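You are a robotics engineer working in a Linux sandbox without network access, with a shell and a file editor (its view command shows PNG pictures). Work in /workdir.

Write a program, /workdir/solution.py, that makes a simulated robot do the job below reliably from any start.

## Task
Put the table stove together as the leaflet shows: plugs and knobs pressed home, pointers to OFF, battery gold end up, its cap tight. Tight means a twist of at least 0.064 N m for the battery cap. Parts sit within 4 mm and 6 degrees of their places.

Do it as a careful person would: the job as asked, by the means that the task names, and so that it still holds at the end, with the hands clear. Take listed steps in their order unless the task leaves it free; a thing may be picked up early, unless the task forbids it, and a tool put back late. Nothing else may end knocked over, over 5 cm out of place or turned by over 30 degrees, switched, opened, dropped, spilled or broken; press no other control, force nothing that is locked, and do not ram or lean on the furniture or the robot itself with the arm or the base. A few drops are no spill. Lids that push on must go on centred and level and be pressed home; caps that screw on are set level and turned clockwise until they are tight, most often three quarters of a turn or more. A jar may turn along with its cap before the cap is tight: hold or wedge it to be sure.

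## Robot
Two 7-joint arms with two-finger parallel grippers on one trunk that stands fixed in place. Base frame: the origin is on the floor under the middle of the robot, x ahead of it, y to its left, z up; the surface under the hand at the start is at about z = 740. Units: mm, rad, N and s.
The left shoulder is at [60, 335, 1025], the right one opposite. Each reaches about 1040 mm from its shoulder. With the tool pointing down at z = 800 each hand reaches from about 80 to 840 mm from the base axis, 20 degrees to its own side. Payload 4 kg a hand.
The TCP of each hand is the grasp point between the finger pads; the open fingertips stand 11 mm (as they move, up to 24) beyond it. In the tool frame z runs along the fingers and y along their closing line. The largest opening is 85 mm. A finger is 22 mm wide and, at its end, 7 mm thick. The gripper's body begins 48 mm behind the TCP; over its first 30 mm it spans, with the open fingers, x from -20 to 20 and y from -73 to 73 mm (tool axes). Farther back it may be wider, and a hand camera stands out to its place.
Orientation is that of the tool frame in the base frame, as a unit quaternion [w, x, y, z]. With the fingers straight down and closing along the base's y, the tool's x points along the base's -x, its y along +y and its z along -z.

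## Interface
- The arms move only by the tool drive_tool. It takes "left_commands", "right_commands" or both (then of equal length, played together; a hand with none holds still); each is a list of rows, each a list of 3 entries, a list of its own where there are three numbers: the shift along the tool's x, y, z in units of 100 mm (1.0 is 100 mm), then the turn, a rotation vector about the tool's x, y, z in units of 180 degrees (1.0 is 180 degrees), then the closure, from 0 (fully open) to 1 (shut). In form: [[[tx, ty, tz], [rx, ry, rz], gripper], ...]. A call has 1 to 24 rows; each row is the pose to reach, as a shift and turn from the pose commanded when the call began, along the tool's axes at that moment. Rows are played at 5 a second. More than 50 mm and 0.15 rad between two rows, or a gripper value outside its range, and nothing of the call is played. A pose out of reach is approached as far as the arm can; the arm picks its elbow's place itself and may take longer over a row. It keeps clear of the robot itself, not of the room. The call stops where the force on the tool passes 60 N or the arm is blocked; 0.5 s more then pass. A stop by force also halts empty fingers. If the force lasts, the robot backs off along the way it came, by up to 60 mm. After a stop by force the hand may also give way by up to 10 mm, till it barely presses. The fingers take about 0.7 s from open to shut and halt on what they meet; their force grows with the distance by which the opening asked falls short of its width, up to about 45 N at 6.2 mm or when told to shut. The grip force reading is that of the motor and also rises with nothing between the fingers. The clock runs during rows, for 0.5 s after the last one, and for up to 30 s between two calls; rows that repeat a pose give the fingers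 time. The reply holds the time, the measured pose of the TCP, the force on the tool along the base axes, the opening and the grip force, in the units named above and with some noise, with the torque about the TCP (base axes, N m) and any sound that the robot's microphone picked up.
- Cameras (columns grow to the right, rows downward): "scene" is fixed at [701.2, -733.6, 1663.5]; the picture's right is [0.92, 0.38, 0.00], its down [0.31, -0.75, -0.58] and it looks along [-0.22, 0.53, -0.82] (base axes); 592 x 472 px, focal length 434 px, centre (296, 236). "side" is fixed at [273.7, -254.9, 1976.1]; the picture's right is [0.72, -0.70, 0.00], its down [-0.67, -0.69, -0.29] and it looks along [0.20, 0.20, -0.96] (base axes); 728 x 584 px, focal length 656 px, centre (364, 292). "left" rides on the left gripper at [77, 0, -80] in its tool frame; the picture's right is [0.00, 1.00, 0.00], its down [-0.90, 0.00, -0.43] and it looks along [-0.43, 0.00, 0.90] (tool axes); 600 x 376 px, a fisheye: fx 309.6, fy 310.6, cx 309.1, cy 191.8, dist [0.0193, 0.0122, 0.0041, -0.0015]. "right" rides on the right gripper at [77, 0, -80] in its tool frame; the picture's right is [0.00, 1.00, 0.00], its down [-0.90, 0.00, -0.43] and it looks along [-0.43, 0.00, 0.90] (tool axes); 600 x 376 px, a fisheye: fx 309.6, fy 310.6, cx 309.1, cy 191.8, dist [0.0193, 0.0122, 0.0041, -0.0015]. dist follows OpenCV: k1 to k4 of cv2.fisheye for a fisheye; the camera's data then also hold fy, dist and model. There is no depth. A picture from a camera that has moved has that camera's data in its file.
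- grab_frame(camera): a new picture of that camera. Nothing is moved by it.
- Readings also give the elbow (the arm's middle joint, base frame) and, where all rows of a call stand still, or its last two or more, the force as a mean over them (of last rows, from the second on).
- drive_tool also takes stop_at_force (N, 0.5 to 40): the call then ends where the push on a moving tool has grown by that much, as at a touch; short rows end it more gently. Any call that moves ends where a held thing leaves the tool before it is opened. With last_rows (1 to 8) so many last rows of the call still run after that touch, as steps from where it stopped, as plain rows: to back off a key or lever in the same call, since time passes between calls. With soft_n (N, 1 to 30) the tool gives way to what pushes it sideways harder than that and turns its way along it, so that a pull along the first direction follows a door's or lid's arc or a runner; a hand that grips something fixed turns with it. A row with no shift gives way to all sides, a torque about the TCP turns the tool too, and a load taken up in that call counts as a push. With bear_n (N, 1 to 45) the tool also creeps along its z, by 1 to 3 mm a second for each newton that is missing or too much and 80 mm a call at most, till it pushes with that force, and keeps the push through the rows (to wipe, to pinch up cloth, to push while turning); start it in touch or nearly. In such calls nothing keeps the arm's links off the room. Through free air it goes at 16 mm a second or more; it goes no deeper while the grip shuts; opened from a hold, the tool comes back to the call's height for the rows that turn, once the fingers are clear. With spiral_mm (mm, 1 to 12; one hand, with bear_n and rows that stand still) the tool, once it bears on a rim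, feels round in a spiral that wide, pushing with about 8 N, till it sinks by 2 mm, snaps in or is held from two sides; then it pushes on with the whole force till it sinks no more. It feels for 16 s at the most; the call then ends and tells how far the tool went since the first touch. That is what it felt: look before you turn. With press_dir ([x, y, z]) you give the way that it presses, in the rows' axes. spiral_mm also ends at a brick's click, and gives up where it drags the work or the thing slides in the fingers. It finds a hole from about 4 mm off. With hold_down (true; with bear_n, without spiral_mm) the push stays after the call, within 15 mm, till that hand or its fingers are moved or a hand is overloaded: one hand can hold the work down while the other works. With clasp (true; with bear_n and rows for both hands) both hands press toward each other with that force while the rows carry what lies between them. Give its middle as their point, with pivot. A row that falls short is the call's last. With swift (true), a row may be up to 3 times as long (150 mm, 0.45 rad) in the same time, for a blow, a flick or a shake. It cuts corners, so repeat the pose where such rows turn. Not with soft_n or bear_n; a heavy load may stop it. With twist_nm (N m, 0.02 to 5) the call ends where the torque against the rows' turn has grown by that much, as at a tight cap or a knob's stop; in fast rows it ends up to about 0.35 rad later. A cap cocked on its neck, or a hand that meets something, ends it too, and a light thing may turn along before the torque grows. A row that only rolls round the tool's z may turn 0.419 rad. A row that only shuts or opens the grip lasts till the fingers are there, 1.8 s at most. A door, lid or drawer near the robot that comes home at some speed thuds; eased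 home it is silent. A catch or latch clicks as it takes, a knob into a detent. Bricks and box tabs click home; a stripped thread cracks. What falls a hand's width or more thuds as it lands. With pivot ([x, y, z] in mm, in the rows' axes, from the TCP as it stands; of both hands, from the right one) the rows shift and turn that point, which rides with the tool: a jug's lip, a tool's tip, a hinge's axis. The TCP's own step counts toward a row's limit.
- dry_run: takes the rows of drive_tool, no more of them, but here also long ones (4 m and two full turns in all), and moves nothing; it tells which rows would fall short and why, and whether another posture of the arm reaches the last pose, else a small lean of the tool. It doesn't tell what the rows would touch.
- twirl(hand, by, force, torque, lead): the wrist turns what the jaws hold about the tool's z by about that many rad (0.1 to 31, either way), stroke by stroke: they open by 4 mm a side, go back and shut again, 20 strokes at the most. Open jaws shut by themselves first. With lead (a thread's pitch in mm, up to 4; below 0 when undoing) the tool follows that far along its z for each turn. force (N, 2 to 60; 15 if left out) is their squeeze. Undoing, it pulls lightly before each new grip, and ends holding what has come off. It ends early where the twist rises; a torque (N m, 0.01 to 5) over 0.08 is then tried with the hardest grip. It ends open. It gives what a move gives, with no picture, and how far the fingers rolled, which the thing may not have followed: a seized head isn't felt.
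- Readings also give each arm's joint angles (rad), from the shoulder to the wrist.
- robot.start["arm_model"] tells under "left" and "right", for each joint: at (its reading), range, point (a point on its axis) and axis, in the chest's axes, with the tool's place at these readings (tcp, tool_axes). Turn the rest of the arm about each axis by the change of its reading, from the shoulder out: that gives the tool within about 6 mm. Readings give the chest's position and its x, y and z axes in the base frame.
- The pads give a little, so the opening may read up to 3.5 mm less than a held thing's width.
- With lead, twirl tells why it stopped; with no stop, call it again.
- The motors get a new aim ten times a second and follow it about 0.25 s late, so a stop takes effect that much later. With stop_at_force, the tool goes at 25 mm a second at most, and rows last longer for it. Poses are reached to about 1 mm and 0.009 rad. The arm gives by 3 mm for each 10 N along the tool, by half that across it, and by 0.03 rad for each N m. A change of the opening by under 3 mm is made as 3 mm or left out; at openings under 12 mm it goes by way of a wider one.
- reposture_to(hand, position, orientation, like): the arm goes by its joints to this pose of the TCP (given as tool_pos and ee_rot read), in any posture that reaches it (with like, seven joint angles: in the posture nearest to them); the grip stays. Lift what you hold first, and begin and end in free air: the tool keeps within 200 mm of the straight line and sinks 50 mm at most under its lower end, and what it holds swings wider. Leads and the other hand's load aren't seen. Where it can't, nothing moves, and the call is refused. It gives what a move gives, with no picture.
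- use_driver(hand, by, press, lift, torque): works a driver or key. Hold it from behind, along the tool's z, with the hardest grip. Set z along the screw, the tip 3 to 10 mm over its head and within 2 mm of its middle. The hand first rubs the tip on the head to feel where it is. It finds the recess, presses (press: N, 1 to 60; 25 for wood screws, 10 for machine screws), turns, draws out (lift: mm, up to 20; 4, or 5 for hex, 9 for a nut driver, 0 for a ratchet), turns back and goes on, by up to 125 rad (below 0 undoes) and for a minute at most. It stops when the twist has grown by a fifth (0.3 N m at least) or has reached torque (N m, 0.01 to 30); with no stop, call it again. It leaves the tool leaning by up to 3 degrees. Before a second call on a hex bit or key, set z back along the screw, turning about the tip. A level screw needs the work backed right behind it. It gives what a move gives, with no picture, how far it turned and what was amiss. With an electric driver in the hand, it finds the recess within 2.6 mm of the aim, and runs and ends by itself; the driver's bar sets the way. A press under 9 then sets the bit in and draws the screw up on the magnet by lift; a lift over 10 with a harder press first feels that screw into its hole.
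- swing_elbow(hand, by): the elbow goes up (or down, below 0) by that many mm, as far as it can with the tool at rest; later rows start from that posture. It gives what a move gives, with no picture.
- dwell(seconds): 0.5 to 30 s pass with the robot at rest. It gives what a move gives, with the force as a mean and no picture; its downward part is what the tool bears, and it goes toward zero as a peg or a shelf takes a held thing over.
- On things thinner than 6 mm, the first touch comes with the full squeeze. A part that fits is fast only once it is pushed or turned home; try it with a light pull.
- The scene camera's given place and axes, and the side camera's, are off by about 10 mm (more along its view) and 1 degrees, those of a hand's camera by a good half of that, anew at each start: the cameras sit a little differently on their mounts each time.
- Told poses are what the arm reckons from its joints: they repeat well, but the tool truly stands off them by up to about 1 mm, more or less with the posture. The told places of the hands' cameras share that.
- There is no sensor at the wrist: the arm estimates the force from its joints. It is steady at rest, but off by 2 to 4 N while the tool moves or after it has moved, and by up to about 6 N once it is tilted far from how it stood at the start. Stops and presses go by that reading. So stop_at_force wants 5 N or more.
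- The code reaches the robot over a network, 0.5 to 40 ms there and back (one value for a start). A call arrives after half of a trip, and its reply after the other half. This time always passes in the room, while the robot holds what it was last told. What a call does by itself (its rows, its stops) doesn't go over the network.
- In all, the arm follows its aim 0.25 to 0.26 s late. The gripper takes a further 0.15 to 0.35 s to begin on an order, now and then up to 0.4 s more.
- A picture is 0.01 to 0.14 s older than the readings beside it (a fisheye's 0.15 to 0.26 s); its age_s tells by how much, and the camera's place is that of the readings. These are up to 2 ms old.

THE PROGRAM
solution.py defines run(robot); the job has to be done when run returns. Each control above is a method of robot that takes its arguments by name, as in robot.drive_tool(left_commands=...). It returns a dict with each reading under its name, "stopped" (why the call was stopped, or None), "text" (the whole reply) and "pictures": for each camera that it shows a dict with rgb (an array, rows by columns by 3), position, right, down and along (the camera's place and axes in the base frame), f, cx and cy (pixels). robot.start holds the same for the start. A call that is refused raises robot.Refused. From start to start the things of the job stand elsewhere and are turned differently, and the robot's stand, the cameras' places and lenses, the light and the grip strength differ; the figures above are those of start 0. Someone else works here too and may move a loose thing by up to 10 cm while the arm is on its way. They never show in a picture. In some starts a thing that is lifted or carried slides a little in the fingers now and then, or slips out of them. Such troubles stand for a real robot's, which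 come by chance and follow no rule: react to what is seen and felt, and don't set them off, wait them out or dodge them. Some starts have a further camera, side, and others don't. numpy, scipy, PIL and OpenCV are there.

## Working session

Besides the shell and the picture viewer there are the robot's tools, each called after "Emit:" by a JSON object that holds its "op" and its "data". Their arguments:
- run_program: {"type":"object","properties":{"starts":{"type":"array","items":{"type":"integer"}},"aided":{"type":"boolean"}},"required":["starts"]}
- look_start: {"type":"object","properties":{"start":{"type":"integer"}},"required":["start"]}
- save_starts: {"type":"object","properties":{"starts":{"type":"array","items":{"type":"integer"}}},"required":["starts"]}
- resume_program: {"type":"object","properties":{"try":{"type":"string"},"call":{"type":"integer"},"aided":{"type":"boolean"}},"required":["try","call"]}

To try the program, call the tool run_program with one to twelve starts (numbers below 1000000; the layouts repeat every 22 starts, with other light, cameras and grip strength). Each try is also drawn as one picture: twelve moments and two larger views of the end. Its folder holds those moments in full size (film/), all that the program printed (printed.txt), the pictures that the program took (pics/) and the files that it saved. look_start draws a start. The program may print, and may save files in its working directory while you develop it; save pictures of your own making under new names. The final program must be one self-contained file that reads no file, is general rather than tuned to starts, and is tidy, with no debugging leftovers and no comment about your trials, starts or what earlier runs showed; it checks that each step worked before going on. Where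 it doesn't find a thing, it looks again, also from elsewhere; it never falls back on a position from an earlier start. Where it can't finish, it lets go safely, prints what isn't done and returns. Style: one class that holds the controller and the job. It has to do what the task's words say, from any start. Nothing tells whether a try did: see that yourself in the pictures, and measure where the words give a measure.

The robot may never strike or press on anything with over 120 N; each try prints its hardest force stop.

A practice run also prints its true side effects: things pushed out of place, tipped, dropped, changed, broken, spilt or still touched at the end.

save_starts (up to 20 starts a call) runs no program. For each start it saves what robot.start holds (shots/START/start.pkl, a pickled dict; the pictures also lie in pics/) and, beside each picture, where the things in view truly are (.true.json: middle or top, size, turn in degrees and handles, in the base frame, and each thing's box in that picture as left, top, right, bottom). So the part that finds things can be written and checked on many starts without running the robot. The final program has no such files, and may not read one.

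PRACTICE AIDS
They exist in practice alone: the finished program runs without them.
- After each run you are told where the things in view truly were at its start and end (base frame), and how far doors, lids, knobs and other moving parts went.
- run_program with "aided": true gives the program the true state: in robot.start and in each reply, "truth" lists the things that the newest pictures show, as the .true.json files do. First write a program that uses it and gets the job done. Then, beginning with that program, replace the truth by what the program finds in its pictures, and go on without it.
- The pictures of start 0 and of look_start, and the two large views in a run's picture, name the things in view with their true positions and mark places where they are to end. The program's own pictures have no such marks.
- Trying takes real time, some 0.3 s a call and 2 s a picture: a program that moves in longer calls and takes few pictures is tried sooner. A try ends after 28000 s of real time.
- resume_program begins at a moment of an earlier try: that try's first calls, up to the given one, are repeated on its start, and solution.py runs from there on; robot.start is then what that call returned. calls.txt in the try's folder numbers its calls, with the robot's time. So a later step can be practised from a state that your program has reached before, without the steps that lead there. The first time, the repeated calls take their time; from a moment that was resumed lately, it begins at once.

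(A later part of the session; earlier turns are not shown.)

```bash
cd /workdir; cat src/f_ctrl.py src/g_job.py
```

```text
# ---------------------------------------------------------------- the robot at work

# Poses of the left hand (x, y, z, heading, lean); the right hand's are their mirror images.
PARK = (330, 580, 1070, -1.57, 0.0)
SURVEY = [(380, 480, 1040, -1.57, 0.25), (680, 480, 1030, -1.57, 0.25), (700, 130, 1020, -0.5, 0.4),
          (520, 110, 1000, 0.9, 0.3), (560, 110, 990, -2.7, 0.25), (370, 150, 1040, -1.57, 0.25)]


class StoveFitter:
    def __init__(self, robot):
        self.robot, self.reading = robot, robot.start
        self.arms = {hand: Record(opening=85.0) for hand in SIDE}
        for self.hand in SIDE:
            self.take_stock()
        self.levers, self.mounts = {}, {hand: np.zeros(6) for hand in SIDE}
        self.table_tones = self.stove = self.ground = None
        self.things, self.held, self.snapped = [], None, False

    # ------------------------------------------------------------ moving the working hand

    @property
    def arm(self):
        return self.arms[self.hand]

    def read(self, name):
        return np.array(self.reading[f"{self.hand}_{name}"], float)

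    def measured_axes(self):
        return Rotation.from_quat(np.roll(self.read("ee_rot"), -1)).as_matrix()

    def take_stock(self):
        """Takes the measured pose for the commanded one, which rows are counted from."""
        arm = self.arm
        arm.tcp, arm.axes = self.read("tool_pos"), self.measured_axes()
        arm.fixes, arm.turn_fixes = np.ones(3), 1
        bearing = heading(arm.axes[:, 0])
        roll, pitch, spin = Rotation.from_matrix(tool_axes((bearing, 0, 0)).T @ arm.axes).as_rotvec()
        arm.turn = np.array([bearing - spin, pitch, roll])
        joint = -SIDE[self.hand] * self.read("joint angles")[6]
        arm.twist = joint + wrap(arm.turn[0] - heading(wrist_from_shoulder(self.hand, arm.tcp, arm.turn)) - joint)

    def drive(self, rows, **options):
        closure = float(np.clip(1 - self.arm.opening / 85, 0, 1))
        rows = [[(shift / 100).tolist(), (spin / np.pi).tolist(), closure] for shift, spin in rows]
        self.reading = self.robot.drive_tool(**{f"{self.hand}_commands": rows}, **options)
        sounds = self.reading["text"].partition("heard:")[2]
        self.snapped = self.snapped or "snap" in sounds or "click" in sounds

    def stay(self, count, **options):
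        self.drive([np.zeros((2, 3))] * count, **options)

    def jaws_to(self, opening):
        self.arm.opening = opening
        self.stay(2)
        return float(self.read("gripper_width"))

    def follow(self, poses, **options):
        """Plays poses (TCP, turn, twist) and keeps track of the commanded pose. Tells whether they all ran."""
        arm = self.arm
        for chunk in (poses[i:i + 24] for i in range(0, len(poses), 24)):
            self.drive([((tcp - arm.tcp) @ arm.axes, Rotation.from_matrix(arm.axes.T @ tool_axes(turn)).as_rotvec())
                        for tcp, turn, _ in chunk], **options)
            arm.tcp, arm.turn, arm.twist = chunk[-1]
            arm.axes, error = tool_axes(arm.turn), self.read("tool_pos") - arm.tcp
            if "out of reach" in self.reading["text"]:
                self.take_stock()
                raise RuntimeError(f"a pose was out of the {self.hand} hand's reach")
            if self.reading["stopped"] and options and np.hypot(*error[:2]) < 3:
                arm.tcp, arm.fixes[2] = arm.tcp + error * UP, 0
            elif self.reading["stopped"]:
                self.take_stock()
            elif np.linalg.norm(self.read("force")) < 5 and not options:
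                if np.linalg.norm(error[arm.fixes > 0]) > 3:
                    arm.fixes, arm.turn_fixes = np.zeros(3), 0
                arm.fixes, arm.turn_fixes = np.minimum(arm.fixes + 1, 6), min(arm.turn_fixes + 1, 20)
                spin = Rotation.from_matrix(arm.axes.T @ self.measured_axes()).as_rotvec()
                arm.tcp = arm.tcp + error / arm.fixes
                arm.axes = arm.axes @ Rotation.from_rotvec(spin / arm.turn_fixes).as_matrix()
            if self.reading["stopped"]:
                return False
        return True

    def path(self, stops, stride):
        """Poses along straight lines through stops (TCP, turn); the wrist turns the way round that it can."""
        poses = [(self.arm.tcp, self.arm.turn, self.arm.twist)]
        for tcp, turn in stops:
            tcp0, turn0, twist0 = poses[-1]
            toward0, toward = [heading(wrist_from_shoulder(self.hand, *pose)) for pose in ((tcp0, turn0), (tcp, turn))]
            twist, change = wrap(turn[0] - toward), turn - turn0
            if abs(wrap(change[0])) < 0.01:
                twist = twist0 + wrap(twist - twist0)
            change[0] = twist - twist0 + wrap(toward - toward0)
            change[0] += wrap(turn[0] - turn0[0] - change[0])
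            count = int(max(np.linalg.norm(tcp - tcp0) / stride, np.linalg.norm(change) / 0.125)) + 1
            poses += [(tcp0 + (tcp - tcp0) * share, turn0 + change * share, twist0 + (twist - twist0) * share)
                      for share in np.r_[np.arange(1, count + 1) / count, 1]]
        return poses[1:]

    def move(self, *stops, stride=40, settle=0):
        poses = self.path(stops, stride)
        if not self.follow(poses + poses[-1:] * settle):
            raise RuntimeError(f"the {self.hand} hand was stopped: {self.reading['stopped']}")

    def rise(self, by, stride=15):
        self.move((self.arm.tcp + by * UP, self.arm.turn), stride=stride)

    def lower(self, tcp, stride=2.5, force=6):
        """Goes straight down to a place, or to a touch; tells how far above the place the hand then is."""
        self.follow(self.path([(tcp, self.arm.turn)], stride), stop_at_force=force)
        return self.read("tool_pos")[2] - tcp[2]

    def tallest(self):
        return max([thing.pose[2] + KINDS[thing.name].height for thing in self.things if thing.mounted] + [TOP + 40])

    def travel(self, tcp, turn):
        """Goes to a pose with the hand and its load over everything on the table, and comes to rest."""
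        safe, here = self.tallest() + 15 + (self.held.grip.offset[2] if self.held else 25), self.arm.tcp
        stops = [(np.r_[here[:2], safe], self.arm.turn)] if here[2] < safe - 3 else []
        if tcp[2] < safe - 3:
            stops.append((np.r_[tcp[:2], safe], turn))
        self.move(*stops, (tcp, turn), settle=2)

    def go_to_post(self, post):
        x, y, z, bearing, lean = post
        self.travel(np.array([x, y * SIDE[self.hand], z], float), np.array([bearing * SIDE[self.hand], lean, 0]))

    def use(self, hand):
        """Only one hand is over the table at a time."""
        if hand != self.hand:
            self.go_to_post(PARK)
            self.hand = hand

    # ------------------------------------------------------------ looking

    def picture(self):
        picture = self.robot.grab_frame(camera=self.hand)["pictures"][self.hand]
        tcp = self.read("tool_pos")
        lever = self.levers.setdefault(self.hand, camera_axes(picture) @ (picture["position"] - tcp))
        return make_view(picture, self.hand, tcp, self.measured_axes(), float(self.read("gripper_width")), lever)

    def corrected(self, view):
        return mask_fingers(mounted(view, self.mounts[view.hand]))

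    def without_stove(self, view):
        return masked(view, [placed(slab(*zip(-STOVE_HALF, STOVE_HALF), (TABLE - TOP, 0), 65), self.stove)])

    def heights(self, *left_out):
        return height_map(self.ground, self.stove, [thing for thing in self.things
                                                    if not any(thing is other for other in left_out)])

    def clear_height(self, tcp, turn):
        """The TCP's height at which the hand is over all that is known there, and over any loose part."""
        heights = np.maximum(with_margins(self.heights())[-1], TOP)
        return tcp[2] + shortfall(heights, hand_points(self.arm.opening), tcp, turn) + 10

    def look_at(self, target, turn, distance):
        """A view of a point from about that far, with the hand clear of everything."""
        axes = tool_axes(turn)
        for ahead in (77 - 0.22 * distance, 77 - 0.35 * distance, 77 - 0.5 * distance):
            tcp = target - axes @ [ahead, 0, distance - 80]
            if strain(self.hand, tcp, turn) < np.inf:
                break
        tcp[2] = max(tcp[2], self.clear_height(tcp, turn))
        if np.hypot(*(tcp - self.arm.tcp)[:2]) < 90 and tcp[2] > self.arm.tcp[2] and np.allclose(axes, self.arm.axes, atol=0.1):
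            self.move((np.r_[self.arm.tcp[:2], tcp[2]], turn), (tcp, turn), stride=25, settle=2)
        else:
            self.travel(tcp, turn)
        return self.corrected(self.picture())

    def tour(self, shift=(0, 0, 0, 0, 0)):
        """Views of the whole table from both hands."""
        views = []
        for hand in sorted(SIDE, key=lambda name: name != self.hand):
            self.use(hand)
            self.arm.opening = 85
            for post in SURVEY:
                self.go_to_post(np.add(post, shift))
                views.append(self.picture())
        return views

    def on_stove(self, place):
        return np.r_[placed(place, self.stove), self.stove[3]]

    def stove_is_at(self, pose):
        """Moves the stove, and all that is mounted on it, in the robot's picture of the table."""
        for thing in self.things:
            if thing.mounted:
                place = (thing.pose - self.stove)[:3] @ about_z(self.stove[3])
                thing.pose = np.r_[placed(place, pose), pose[3]]
        self.stove = pose

    def survey(self):
        self.use("left")
        for shift in (0, 0, 0, 0, 0), (-30, 30, 40, 0.3, 0):
            views = self.tour(shift)
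            self.table_tones = {hand: table_tone([view for view in views if view.hand == hand]) for hand in SIDE}
            grey = mosaic(views, TOP, self.table_tones)["grey"]
            stove, score = find_rectangle(grey, STOVE_HALF, TOP, np.arange(-0.45, 0.46, 0.03))
            if score > 0.35:
                break
        else:
            raise RuntimeError("the stove was not found")
        self.mounts, self.stove = calibrate(views, stove)
        self.things = [Record(name=name, pose=self.on_stove([x, y, 0]), mounted=True) for name, x, y in FITTINGS]
        views = [self.corrected(view) for view in views]
        self.ground = leaflet_heights([self.without_stove(view) for view in views], self.table_tones, self.stove)
        self.take_in(views)

    def missing(self):
        names = ["block"] + [step.name for step in LEAFLET if step.name != "spark plug"]
        for thing in self.things:
            if thing.name in names:
                names.remove(thing.name)
        return names

    def take_in(self, views):
        """Adds those of the missing things that these views show."""
        allowed = ~near_stove(self.stove, 5) & (self.ground == TABLE)
        loose = [thing for thing in self.things if not thing.mounted]
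        found = find_things([self.without_stove(view) for view in views], self.table_tones, self.missing(), loose, allowed)
        self.things += found
        for block in (thing for thing in found if thing.name == "block"):
            self.fill_block(block)

    def fill_block(self, block):
        """The plugs not yet mounted stand in the block, and are taken from it in order."""
        self.things = [thing for thing in self.things if thing.mounted or thing.name != "spark plug"]
        taken = sum(thing.name == "spark plug" for thing in self.things)
        self.things += [Record(name="spark plug", pose=np.r_[foot, 0.0], mounted=False)
                        for foot in placed(PLUGS_IN_BLOCK, block.pose)[taken:]]

    def loose(self, name):
        return [thing for thing in self.things if thing.name == name and not thing.mounted]

    def forget(self, *gone):
        self.things = [thing for thing in self.things if not any(thing is other for other in gone)]
        if not self.loose("block"):
            self.things = [thing for thing in self.things if thing.mounted or thing.name != "spark plug"]

    def search(self, name, near):
        """Looks for a thing from above where it was last, then over the whole table."""
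        wanted = "block" if name == "spark plug" else name
        if near is not None:
            self.take_in([self.look_at(np.r_[near[:2], TABLE], self.arm.turn, 380)])
        for shift in (0, 0, 0, 0, 0), (-30, 40, -30, 0.3, 0):
            if wanted in self.missing():
                views = [self.corrected(view) for view in self.tour(shift)]
                self.forget(*[thing for thing in self.things if not thing.mounted])
                self.take_in(views)
            if self.loose(name):
                return
        raise RuntimeError(f"no {name} was found")

    def find_stove_again(self):
        """Looks at the whole stove from high up, in case it has been moved."""
        views = []
        for y in (-100, 100):
            view = self.look_at(np.r_[self.stove[0], y + 60 * SIDE[self.hand], TOP], self.arm.turn, 330)
            views.append(self.without_load(view))
        grey = mosaic(views, TOP, self.table_tones)["grey"]
        pose, _ = find_rectangle(grey, STOVE_HALF, TOP, self.stove[3] + np.arange(-0.45, 0.46, 0.03))
        pose, score = max((fit(view, stove_outline, pose, (0, 1, 3), (12, 6, 3, 2)) for view in views), key=lambda r: r[1])
        if score > 0.25:
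            self.stove_is_at(pose)

    # ------------------------------------------------------------ taking a part

    def approach(self, step, failed):
        """Brings a hand over a part for this step and measures the part there; gives it and the grip for it."""
        name, near = step.name, None
        for _ in range(6):
            if near is not None or not self.loose(name):
                self.search(name, near)
            seat, parts = self.on_stove(step.place), self.loose(name)
            part = parts[0] if name == "spark plug" else max(parts, key=lambda thing: thing.pose[1] * step.place[1])
            below = [thing for thing in self.things
                     if thing.mounted and np.hypot(*(thing.pose - seat)[:2]) < 5 and not KINDS[thing.name].hole]
            seat[2] = max(seat[2], step.entry - KINDS[name].tips)
            grip = plan_grip(part, seat, self.heights(part, *below), self.hand, failed)
            if grip.cost == np.inf:
                raise RuntimeError(f"the {name} is out of reach")
            self.use(grip.hand)
            self.arm.opening = max(jaws(name)[0], 30)
            sign = self.loose("block")[0] if name == "spark plug" else part
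            shape, before = KINDS[sign.name], sign.pose
            view = self.look_at(before[:3] + 10 * UP, stance(grip, before, grip.take)[1], max(165, 3 * shape.radius))
            sign.pose, score = locate(view, shape.outline, before, shape.period)
            near = None if score > 0.4 else before
            if near is None and np.linalg.norm((sign.pose - before)[:2]) < 6:
                if sign is part:
                    grip.take += sign.pose[3] - before[3]
                else:
                    self.fill_block(sign)
                    part = self.loose(name)[0]
                if self.still_there(sign, *stance(grip, part.pose, grip.take)):
                    return part, grip
                near = before
            if near is not None:
                self.forget(sign)
        raise RuntimeError(f"the {name} could not be made out")

    def still_there(self, thing, tcp, turn):
        """A last look from right above the place of the grip."""
        high = max(self.arm.tcp[2], self.clear_height(tcp, turn))
        self.move((np.r_[self.arm.tcp[:2], high], self.arm.turn), (np.r_[tcp[:2], high], turn), stride=25, settle=2)
        pose, score = locate(self.corrected(self.picture()), KINDS[thing.name].outline, thing.pose)
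        return score > 0.3 and np.linalg.norm(pose - thing.pose) < 3.5

    def take(self, part, grip):
        tcp, _ = stance(grip, part.pose, grip.take)
        self.arm.opening = jaws(part.name)[0]
        short = self.lower(tcp, stride=5, force=8)
        if short > 3:
            raise RuntimeError(f"the fingers met something {short:.0f} mm above their place on the {part.name}")
        width = self.jaws_to(0)
        if abs(width - KINDS[part.name].width) > 3:
            raise RuntimeError(f"the jaws shut to {width:.1f} mm on the {part.name}")
        grip.offset = grip.offset + (self.read("tool_pos") - tcp) * UP
        self.held, self.snapped = Record(part=part, grip=grip), False
        self.rise(24, stride=8)

    def holding(self):
        return self.held is not None and abs(self.read("gripper_width") - KINDS[self.held.part.name].width) < 3

    def in_hand(self):
        """Where the held part is if it has not slid, with the yaw of its seat."""
        return np.r_[self.read("tool_pos") - about_z(self.arm.turn[0]) @ self.held.grip.offset, self.stove[3]]

    def without_load(self, view):
        if self.held is None or KINDS[self.held.part.name].hole:
            return view
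        shape = KINDS[self.held.part.name]
        hull = np.vstack([circle(shape.radius + 2, z, ANY)[:, :3] for z in (0, shape.height)])
        return masked(view, [placed(hull, self.in_hand())])

    # ------------------------------------------------------------ mounting it

    def aim(self, step):
        """Carries the part beside its seat, looks at both, and gives the TCP and turn that put it home."""
        shape, grip = KINDS[step.name], self.held.grip
        for first in True, False:
            seat = self.on_stove(step.place)
            tcp, turn = stance(grip, seat, grip.leave)
            back = 0 if shape.hole else 32 + 0.6 * shape.radius + 30 * np.sin(turn[1])
            self.travel(tcp + (self.tallest() + 15 - seat[2]) * UP - back * level(turn[0]), turn)
            if not self.holding():
                raise RuntimeError(f"the {step.name} slipped out of the fingers")
            view = self.corrected(self.picture())
            base = min((thing for thing in self.things if thing.name == step.onto and thing.mounted),
                       key=lambda thing: np.linalg.norm((thing.pose - seat)[:2]))
            pose, score = locate(self.without_load(view), KINDS[step.onto].outline, base.pose)
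            if score > 0.4:
                self.stove_is_at(self.stove + pose - base.pose)
                break
            if first:
                self.find_stove_again()
        self.held_pose(view)
        return stance(grip, self.on_stove(step.place), grip.leave)

    def held_pose(self, view):
        pose, score = locate(view, unsigned(KINDS[self.held.part.name].outline), self.in_hand())
        return (pose - self.in_hand())[:3] @ about_z(self.arm.turn[0]), score

    def seat(self, step):
        """Lowers the part onto its seat, and feels for the way in if it lands on the rim."""
        depth = step.entry - TOP - step.place[2]
        enough = depth - min(0.55 * depth, 13)
        for _ in range(3):
            home, turn = self.aim(step)
            start = home + (depth + (36 if KINDS[step.name].hole else 10)) * UP
            self.move((np.r_[home[:2], self.arm.tcp[2]], turn), (start, turn), stride=20)
            self.lower(home - 6 * UP)
            if self.holding() and self.read("tool_pos")[2] - home[2] > enough:
                self.stay(3, bear_n=8, spiral_mm=4)
                self.take_stock()
            if not self.holding():
                raise RuntimeError(f"the {step.name} slipped out of the fingers")
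            if self.read("tool_pos")[2] - home[2] <= enough:
                return
        raise RuntimeError(f"the {step.name} did not go onto its seat")

    def let_go(self):
        name, self.held = self.held.part.name, None
        self.jaws_to(jaws(name)[1])
        self.rise(KINDS[name].height - KINDS[name].tips + 12, stride=10)

    def over(self, part, opening, tips):
        """Brings the upright hand over a mounted part; gives the TCP that has the fingertips at that height on it."""
        grip = Record(lean=(0, 0), offset=(tips + fingertip(opening)) * UP)
        layers, points = with_margins(self.heights(part)), hand_points(opening)
        cost, bearing = best_stance(self.hand, grip, part.pose, self.arm.turn[:1], layers, points)
        if cost > 1.5:
            options = [(*best_stance(hand, grip, part.pose, ALL_ROUND, layers, points), hand) for hand in SIDE]
            _, bearing, hand = min(options, key=lambda option: option[0] + (option[2] != self.hand))
            self.use(hand)
        tcp, turn = stance(grip, part.pose, bearing)
        above = tcp + (KINDS[part.name].height - tips + 14) * UP
        self.arm.opening = opening
        if cost > 1.5:
            self.travel(above, turn)
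        else:
            self.move((above, turn), settle=3)
        return tcp

    def push_down(self):
        """Pushes harder step by step until something snaps, giving way sideways so that the stove stays put."""
        sag = -0.2 * level(heading(self.arm.tcp - SHOULDER[self.hand]))
        gone, force = np.zeros(3), np.zeros(3)
        while force[2] < 51 and gone[2] > -54 and not self.snapped:
            shift = 0.2 * force * [1, 1, 0] + 3 * (sag - UP)
            self.drive([(shift @ self.arm.axes, np.zeros(3))] * 3)
            if self.reading["stopped"]:
                return self.take_stock()
            gone, force = gone + shift, self.read("force")
        self.drive([(-gone @ self.arm.axes * k / 4, np.zeros(3)) for k in range(1, 5)])

    def pinch_pin(self, plug):
        """Shuts the jaws on a plug's pin, so that they can push on its shoulder without sliding off."""
        self.lower(self.over(plug, 16, 47.5), stride=4)
        for _ in range(4):
            width = self.jaws_to(0)
            if 0.7 < width < 5:
                return
            self.jaws_to(16)
            self.rise(3 if width > 5 else -3)
        raise RuntimeError("the spark plug is not in its hole")

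    def press(self, part):
        """Presses a plug or a knob home."""
        for _ in range(3):
            if self.snapped:
                return
            if part.name == "spark plug":
                self.pinch_pin(part)
                self.lower(self.arm.tcp - 8 * UP)
            elif not 4 < self.lower(self.over(part, 0, KINDS[part.name].height) - 8 * UP) < 14:
                raise RuntimeError(f"the {part.name} is not on its seat")
            self.push_down()
            self.jaws_to(16)
            self.rise(25)
        if not self.snapped:
            print(f"A {part.name} was pressed hard but was not heard to snap home.")

    def tighten(self, cap):
        """Turns the battery cap clockwise until the wrist feels it tight, and feels that it has gone down."""
        for _ in range(3):
            self.lower(self.over(cap, 42, 5), stride=5, force=8)
            tight = any(self.twirl(by=24, torque=0.12, lead=2) for _ in range(3))
            self.rise(30)
            height = self.lower(self.over(cap, 0, KINDS[cap.name].height) - 14 * UP) - 14
            self.rise(20)
            if tight and height < -THREAD / 2:
                cap.pose[2] -= THREAD
                return
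            if tight:                                   # cocked on its neck: undo it and start again
                self.lower(self.over(cap, 42, 5), stride=5, force=8)
                self.twirl(by=-4, lead=-2)
                self.rise(30)
        raise RuntimeError("the battery cap did not get tight")

    def twirl(self, **how):
        self.reading = self.robot.twirl(hand=self.hand, force=20, **how)
        tight = "torque" in (self.reading["stopped"] or "")
        self.take_stock()
        self.jaws_to(42)
        return tight

    def inspect(self, part):
        """Checks by sight, if need be from two sides, that a part is on its seat."""
        shape = KINDS[part.name]
        target = part.pose[:3] + shape.height * UP * (not shape.hole)
        for turn in self.arm.turn, np.array([self.arm.turn[0] - np.copysign(1.2, self.arm.twist), 0, 0]):
            view = self.look_at(target, turn, max(150, 3 * shape.radius))
            pose, score = fit(view, unsigned(shape.outline), part.pose, (0, 1, 3) if shape.period else (0, 1))
            if score > 0.33 and np.linalg.norm((pose - part.pose)[:2]) < 3 and abs(pose[3] - part.pose[3]) < 0.1:
                return
        raise RuntimeError(f"the {part.name} is not seen on its seat")

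    def mount(self, step):
        """One step of the leaflet, with fresh tries after a mishap."""
        failed = []
        for _ in range(5):
            part = None
            try:
                part, grip = self.approach(step, failed)
                failed.append(grip)
                self.take(part, grip)
                self.seat(step)
                self.let_go()
                part.pose, part.mounted = self.on_stove(step.place), True
                if part.name in ("spark plug", "knob"):
                    self.press(part)
                elif part.name == "battery cap":
                    self.tighten(part)
                return self.inspect(part)
            except (RuntimeError, self.robot.Refused) as mishap:
                print(f"Mishap: {mishap}.")
                if part is None and not self.loose(step.name):
                    raise
                self.recover(part)
        raise RuntimeError(f"the {step.name} could not be mounted")

    def recover(self, part):
        """Frees the hand after a mishap, and looks for a part that has got away."""
        near = self.arm.tcp
        astray = part is not None and (part.mounted or (self.held is not None and not self.holding()))
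        self.free_hand()
        if astray:
            self.forget(part)
            self.search(part.name, near)

    def free_hand(self):
        """Puts a held part back where it was taken, and lifts the empty hand."""
        if self.holding():
            tcp, turn = stance(self.held.grip, self.held.part.pose, self.held.grip.take)
            self.travel(tcp + 30 * UP, turn)
            self.lower(tcp - 3 * UP)
            self.let_go()
        else:
            self.held = None
            self.jaws_to(min(self.read("gripper_width") + 10, 85))
            self.rise(max(self.clear_height(self.arm.tcp, self.arm.turn) - self.arm.tcp[2], 5))

    def assemble(self):
        steps = list(LEAFLET)
        try:
            self.survey()
            while steps:
                self.mount(steps[0])
                steps.pop(0)
            print("The stove is put together.")
        except (RuntimeError, self.robot.Refused) as mishap:
            print(f"Stopped, since {mishap}. Not done: {', '.join(step.name for step in steps)}.")
        self.go_to_post(PARK)


def run(robot):
    StoveFitter(robot).assemble()
```

```bash
cd /workdir; cat src/a_head.py src/b_geo.py src/c_kinds.py
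```

```text
"""Puts the table stove together as its leaflet shows.

The hand cameras survey the table and are calibrated on the fingers and the stove. Each part is found by
fitting its outline, looked at again before it is taken and above its seat, set down by feel, and checked.
Lengths are in mm, angles in rad, forces in N.
"""
from types import SimpleNamespace as Record

import cv2
import numpy as np
from scipy.spatial.transform import Rotation

TABLE = 740.0
TOP = TABLE + 62.0                      # the stove's top
UP = np.array([0.0, 0.0, 1.0])
SIDE = {"left": 1, "right": -1}
SHOULDER = {hand: np.array([60.0, 330.0 * side, 1025.0]) for hand, side in SIDE.items()}

# Log RGB to lightness, warmth and redness; a tone weighs these to tell a thing from what lies round it.
TONES = np.array([[1 / 3, 1, 1], [1 / 3, 0, -1], [1 / 3, -1, 0]], np.float32)
DARK, LIGHT, WARM = (-1.0, 0.0, 0.0), (1.0, 0.0, 0.0), (0.0, 1.0, 0.0)
GREY, PALE, GOLD, ANY = (0.0, -3.0, 0.0), (0.8, -2.0, 0.0), (0.5, 1.0, 0.0), (0.0, 0.0, 0.0)


# ---------------------------------------------------------------- geometry

def wrap(angle, period=2 * np.pi):
    return (angle + period / 2) % period - period / 2


def heading(vector):
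    return np.arctan2(vector[1], vector[0])


def level(angle):
    """The level unit vector(s) of that heading."""
    return np.stack([np.cos(angle), np.sin(angle), np.zeros_like(angle)], -1)


def about_z(angle):
    c, s = np.cos(angle), np.sin(angle)
    return np.array([[c, -s, 0], [s, c, 0], [0, 0, 1]])


def placed(points, pose):
    """Points of a thing's own frame, when it stands at pose (x, y, z of its foot, yaw)."""
    return np.asarray(points, float) @ about_z(pose[3]).T + pose[:3]


def tool_axes(turn):
    """Tool axes for (heading of the camera's side, lean toward that side, lean across it)."""
    down = about_z(turn[0]) * [1, -1, -1]
    return down @ Rotation.from_rotvec([turn[2], turn[1], 0]).as_matrix()


def fingertip(opening):
    """How far the fingertips stand beyond the TCP."""
    return np.sqrt(56.0 ** 2 - (opening / 2 - 6.5) ** 2) - 31.8


def solve(residuals, x, scale):
    """One Gauss-Newton step that gives little weight to residuals beyond scale."""
    r = residuals(x)
    jac = np.stack([(residuals(x + 1e-3 * e) - r) / 1e-3 for e in np.eye(len(x))], 1)
    step = np.zeros(len(x))
    for _ in range(8):
        weighted = jac.T / (1 + ((r + jac @ step) / scale) ** 2)
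        step = -np.linalg.solve(weighted @ jac + 1e-2 * np.eye(len(x)), weighted @ r)
    return x + step


# ---------------------------------------------------------------- cameras

def camera_axes(picture):
    return np.array([picture["right"], picture["down"], picture["along"]], float)


def make_view(picture, hand, tcp, tool, opening, lever):
    """A hand camera's picture with its geometry and the part of it that the fingers leave free.
    lever: from the TCP to the camera, in the camera's axes."""
    axes = camera_axes(picture)
    view = Record(hand=hand, tcp=tcp, tool=tool, opening=opening,
                  colour=cv2.GaussianBlur(picture["rgb"].astype(np.float32), (0, 0), 0.7) + 16,
                  focal=np.array([picture["f"], picture["fy"]]), centre=np.array([picture["cx"], picture["cy"]]),
                  dist=np.r_[np.array(picture["dist"])[::-1], 1.0], told_place=tcp + lever @ axes, told_axes=axes)
    return mask_fingers(mounted(view, np.zeros(6)), margin=12)


def mounted(view, mount, offset=0.0):
    """The view with its camera shifted (mm) and turned (0.01 rad) on its mount."""
    axes = Rotation.from_rotvec(mount[3:] / 100).as_matrix() @ view.told_axes
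    return Record(**{**vars(view), "axes": axes, "place": view.told_place + mount[:3] @ view.told_axes + offset})


def project(view, points):
    local = (points - view.place) @ view.axes.T
    radius = np.hypot(local[..., 0], local[..., 1]) + 1e-9
    angle = np.minimum(np.arctan2(radius, local[..., 2]), 1.5)
    return view.centre + view.focal * local[..., :2] * (angle * np.polyval(view.dist, angle ** 2) / radius)[..., None]


def sample(image, pixels):
    """Values of an image at a 2-D array of pixels; 0 outside it."""
    return cv2.remap(image, pixels.astype(np.float32), None, cv2.INTER_LINEAR)


def masked(view, solids):
    """The view without the pixels that these convex solids (arrays of corners) cover."""
    free = view.free.copy()
    for corners in solids:
        cv2.fillConvexPoly(free, cv2.convexHull(project(view, corners).astype(np.int32)), 0)
    return Record(**{**vars(view), "free": free})


def box_points(xs, ys, zs):
    return np.stack(np.meshgrid(xs, ys, zs), -1).reshape(-1, 3).astype(float)


def mask_fingers(view, margin=1.0):
    view.free = np.zeros(view.colour.shape[:2], np.float32)
    view.free[3:-3, 3:-3] = 1
    inner, tip = view.opening / 2 - margin, fingertip(view.opening) + margin
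    finger = box_points([-11 - margin, 11 + margin], [inner, inner + 8 + 2 * margin], [tip - 45, tip])
    links = box_points([-16 - margin, 16 + margin], [inner, inner + 45], [-70, tip - 36])
    return masked(view, [solid * [1, side, 1] @ view.tool.T + view.tcp
                         for solid in (finger, links) for side in (1, -1)])


# ---------------------------------------------------------------- outlines
# An outline is an array of rows: point, tangent and tone. Seen from above, its inside is on the tangent's left.

def edges(points, tangents, tone):
    return np.hstack(np.broadcast_arrays(points, tangents, np.array([tone])))


def line(start, end, tone, count=6):
    start, span = np.array(start, float), np.subtract(end, start)
    return edges(start + (np.arange(count)[:, None] + 0.5) / count * span, span / np.linalg.norm(span), tone)


def rectangle(x0, x1, y0, y1, z, tone, pitch=5.0):
    corners = np.array([[x0, y0, z], [x1, y0, z], [x1, y1, z], [x0, y1, z]])
    return np.vstack([line(a, b, tone, int(np.ceil(np.linalg.norm(b - a) / pitch)))
                      for a, b in zip(corners, np.roll(corners, -1, 0))])


def circle(radius, z, tone):
    """A level circle; with a negative radius it is a hole, and the tone lies round it."""
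    angles = np.linspace(0, 2 * np.pi, int(20 + abs(radius) / 2), endpoint=False)
    return edges(abs(radius) * level(angles) + z * UP, np.sign(radius) * level(angles + np.pi / 2), tone)


def facing(rim, eye):
    """For each point of a circle, whether an upright wall there faces the eye."""
    return ((eye - rim[:, :3]) * np.cross(rim[:, 3:6], UP)).sum(1) > 0


def flanks(radius, z0, z1, tone, eye):
    """The two straight sides of an upright cylinder's silhouette."""
    away = np.hypot(eye[0], eye[1])
    count = int((z1 - z0) * away / np.linalg.norm(eye) / 2) if away > radius else 0
    half = np.arccos(radius / max(away, radius))
    a, b = radius * level(heading(eye) + half), radius * level(heading(eye) - half)
    return np.vstack([line(a + z0 * UP, a + z1 * UP, tone, count), line(b + z1 * UP, b + z0 * UP, tone, count)])


def drum(radius, z0, z1, tone, eye):
    """The silhouette of an upright cylinder."""
    foot, top = circle(radius, z0, tone), circle(radius, z1, tone)
    return np.vstack([foot[facing(foot, eye)], top[~facing(top, eye)], flanks(radius, z0, z1, tone, eye)])


def moved(outline, pose):
    return np.hstack([placed(outline[:, :3], pose), outline[:, 3:6] @ about_z(pose[3]).T, outline[:, 6:]])


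def seen_from(view, pose):
    """The camera's place in the frame of a thing at that pose."""
    return (view.place - pose[:3]) @ about_z(pose[3])


def match(view, outline, reach):
    """Looks across each outline point, reach pixels each way, for an edge of its tone."""
    pixels = project(view, outline[:, :3])
    along = project(view, outline[:, :3] + 0.1 * outline[:, 3:6]) - pixels
    inward = along[:, ::-1] * [1, -1] / (np.linalg.norm(along, axis=1, keepdims=True) + 1e-9)
    steps = np.arange(-reach - 1.5, reach + 1.6, 0.5)
    across = pixels[:, None] + inward[:, None] * steps[:, None]
    colour = sample(view.colour, across) + 1
    change = (colour[:, 4:] - colour[:, :-4]) / colour.mean(1, keepdims=True) @ TONES
    tone = outline[:, None, 6:]
    rise = np.where(tone.any(2), (change * tone).sum(2), np.linalg.norm(change * [1.5, 2.0, 0.0], axis=2))
    middle, steps = rise[:, 1:-1], steps[3:-3]
    peaks = np.clip(middle, 0, None) * (middle >= rise[:, :-2]) * (middle >= rise[:, 2:])
    rows, best = np.arange(len(pixels)), np.argmax(peaks * np.exp(-0.5 * (steps / reach) ** 2), 1)
    before, at, after = rise[rows, best], rise[rows, best + 1], rise[rows, best + 2]
    offset = steps[best] + 0.25 * np.clip((before - after) / (before - 2 * at + after - 1e-6), -1, 1)
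    visible = sample(view.free, across).min(1) > 0.99
    return Record(pixels=pixels + inward * offset[:, None], inward=inward, offset=offset, visible=visible,
                  weight=visible * np.clip((peaks[rows, best] - 0.04) / 0.12, 0, 1))


def misfit(view, points, found):
    return found.weight * ((project(view, points) - found.pixels) * found.inward).sum(1)


# ---------------------------------------------------------------- the stove and its parts

def bore(radius, z0, z1, tone, eye):
    """What is seen of the edge of a shallow hole right through a thing of that tone."""
    foot, top = circle(-radius, z0, tone), circle(-radius, z1, tone)
    return np.vstack([foot[facing(foot, eye)], top[~facing(top, eye)]])


def head_outline(radius):
    hole = circle(11.3, 23, DARK)
    return lambda eye: [drum(radius, 11.5, 23, WARM, eye), hole[facing(hole, eye)][::2]]


def rest_outline(eye):
    prong = np.vstack([line([40, -3, 60], [76, -3, 60], DARK), line([76, 3, 60], [40, 3, 60], DARK)])
    prongs = np.vstack([moved(prong, [0, 0, 0, np.pi / 4 + k * np.pi / 2]) for k in range(4)])
    prongs[:, 2] = np.where(facing(prongs, eye), 54, 64)
    return [drum(84, 0, 7, DARK, eye), bore(77, 0, 7, DARK, eye), prongs]


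def ring_outline(eye):
    top = circle(21, 7, ANY)
    return [top[~facing(top, eye)], circle(-11.5, 7, ANY)]


def knob_outline(eye):
    return [drum(18, 0, 12, DARK, eye), rectangle(1, 15, -1.7, 1.7, 28, LIGHT, pitch=1.7)]


def block_outline(eye):
    return [rectangle(-20, 20, -60, 60, 20, ANY, pitch=7), moved(circle(8.2, 20, DARK), [0, -40, 0, 0])]


def kind(radius, height, outline, hole=0.0, look=None, period=None, width=None, tips=None):
    """look: class, band of radii and height by which it shows from above. period: of its yaw, if that matters.
    width: between the jaws. tips: height of the fingertips over its foot when it is held."""
    return Record(radius=radius, height=height, outline=outline, hole=hole, look=look, period=period,
                  width=width or 2 * radius, tips=tips)


KINDS = {
    "jet": kind(8.5, 15, lambda eye: [drum(8.5, 0, 15, WARM, eye)]),
    "hole": kind(4.9, 0, lambda eye: [circle(4.9, 0, DARK)]),
    "collar": kind(10.6, 6, lambda eye: [drum(10.6, 0, 5.5, DARK, eye)]),
    "stem": kind(3, 15, lambda eye: [drum(2.8, 7, 14.5, GOLD, eye)]),
    "tube": kind(10.6, 36, lambda eye: [drum(10.6, 0, 36, DARK, eye)]),
    "block": kind(63, 20, block_outline, look=("red", 0, 20, 20), period=2 * np.pi),
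    "throat": kind(19, 28, lambda eye: [circle(18.8, 28, ANY), circle(-15.6, 28, PALE)],
                   look=("grey", 14, 19, 28), tips=10),
    "spark plug": kind(4, 50, lambda eye: [drum(4, 0, 44, ANY, eye)], tips=31),
    "drip tray": kind(75, 13, lambda eye: [circle(75, 13, GREY), circle(71, 13, ANY), circle(-50, 1, GREY)], hole=50,
                      look=("grey", 50, 75, 8), width=4.4, tips=5.5),
    "big head": kind(35, 23, head_outline(35), look=("warm", 11, 35, 21), tips=10),
    "small head": kind(27, 23, head_outline(27), look=("warm", 11, 27, 21), tips=10),
    "big cap": kind(34, 13, lambda eye: [drum(34, 6.3, 13, DARK, eye)], look=("dark", 0, 34, 11), tips=7.5),
    "small cap": kind(26, 13, lambda eye: [drum(26, 6.3, 13, DARK, eye)], look=("dark", 0, 26, 11), tips=7.5),
    "simmer cap": kind(14, 18, lambda eye: [drum(14, 10, 18, WARM, eye)], look=("warm", 0, 14, 16), tips=11),
    "pan rest": kind(84, 64, rest_outline, hole=77, look=("dark", 77, 84, 4), period=np.pi / 2, width=6, tips=49),
    "chrome ring": kind(23, 7, ring_outline, look=("grey", 12, 22, 7), tips=0.5),
    "knob": kind(18, 28, knob_outline, look=("dark", 0, 18, 10), period=2 * np.pi, width=12, tips=14.5),
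    "battery": kind(7, 50, lambda eye: [drum(7, 0, 49, WARM, eye)], look=("warm", 0, 7, 25), tips=38),
    "battery cap": kind(15, 16, lambda eye: [drum(15, 0, 16, DARK, eye)], look=("dark", 0, 15, 10), tips=4),
}

# Places on the stove's top, in its frame: x away from the robot, y to the left.
STOVE_HALF = np.array([130.0, 230.0])
FITTINGS = [("jet", 30, 120), ("jet", 30, -120), ("hole", 72, 120), ("hole", 72, -120),
            ("collar", -98, 45), ("collar", -98, -45), ("stem", -98, 45), ("stem", -98, -45), ("tube", -95, -180)]
BLOCK_HALF = np.array([20.0, 60.0])
PLUGS_IN_BLOCK = [(0, 40, 5), (0, 0, 5)]
THREAD = 5.7                            # how far the battery cap goes down as it is screwed on


def step(name, x, y, seat, entry, onto):
    """seat: height of the part's foot over the stove's top when it is home. entry: where it first meets its seat."""
    return Record(name=name, place=np.array([x, y, seat], float), entry=TOP + entry, onto=onto)


LEAFLET = [
    step("throat", 30, 120, 0, 15, "jet"), step("throat", 30, -120, 0, 15, "jet"),
    step("spark plug", 72, -120, -18, 0, "hole"), step("spark plug", 72, 120, -18, 0, "hole"),
    step("drip tray", 30, 120, 0, 4, "throat"), step("drip tray", 30, -120, 0, 4, "throat"),
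    step("big head", 30, 120, 17, 28, "throat"), step("small head", 30, -120, 17, 28, "throat"),
    step("big cap", 30, 120, 34, 40, "big head"), step("small cap", 30, -120, 34, 40, "small head"),
    step("simmer cap", 30, 120, 37, 47, "big cap"),
    step("pan rest", 30, 120, 0, 13, "big cap"), step("pan rest", 30, -120, 0, 13, "small cap"),
    step("chrome ring", -98, -45, 0, 5.5, "collar"), step("chrome ring", -98, 45, 0, 5.5, "collar"),
    step("knob", -98, 45, 7, 15, "stem"), step("knob", -98, -45, 7, 15, "stem"),
    step("battery", -95, -180, -18, 36, "tube"),
    step("battery cap", -95, -180, 30, 36, "tube"),
]


def stove_outline(eye):
    rim = rectangle(-STOVE_HALF[0], STOVE_HALF[0], -STOVE_HALF[1], STOVE_HALF[1], 0, GREY, pitch=15)
    return [rim] + [moved(piece, [x, y, 0, 0]) for name, x, y in FITTINGS
                    for piece in KINDS[name].outline(eye - [x, y, 0])]


def finger_outline(view):
    tip, halves = fingertip(view.opening), []
    for side in (1, -1):
        y = side * view.opening / 2
        half = np.vstack([line([9, y, tip], [-9, y, tip], DARK, 8), line([-11, y, tip - 2], [-11, y, tip - 30], DARK, 10)])
        halves.append(edges(half[:, :3] @ view.tool.T + view.tcp, side * half[:, 3:6] @ view.tool.T, DARK))
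    return np.vstack(halves)
```

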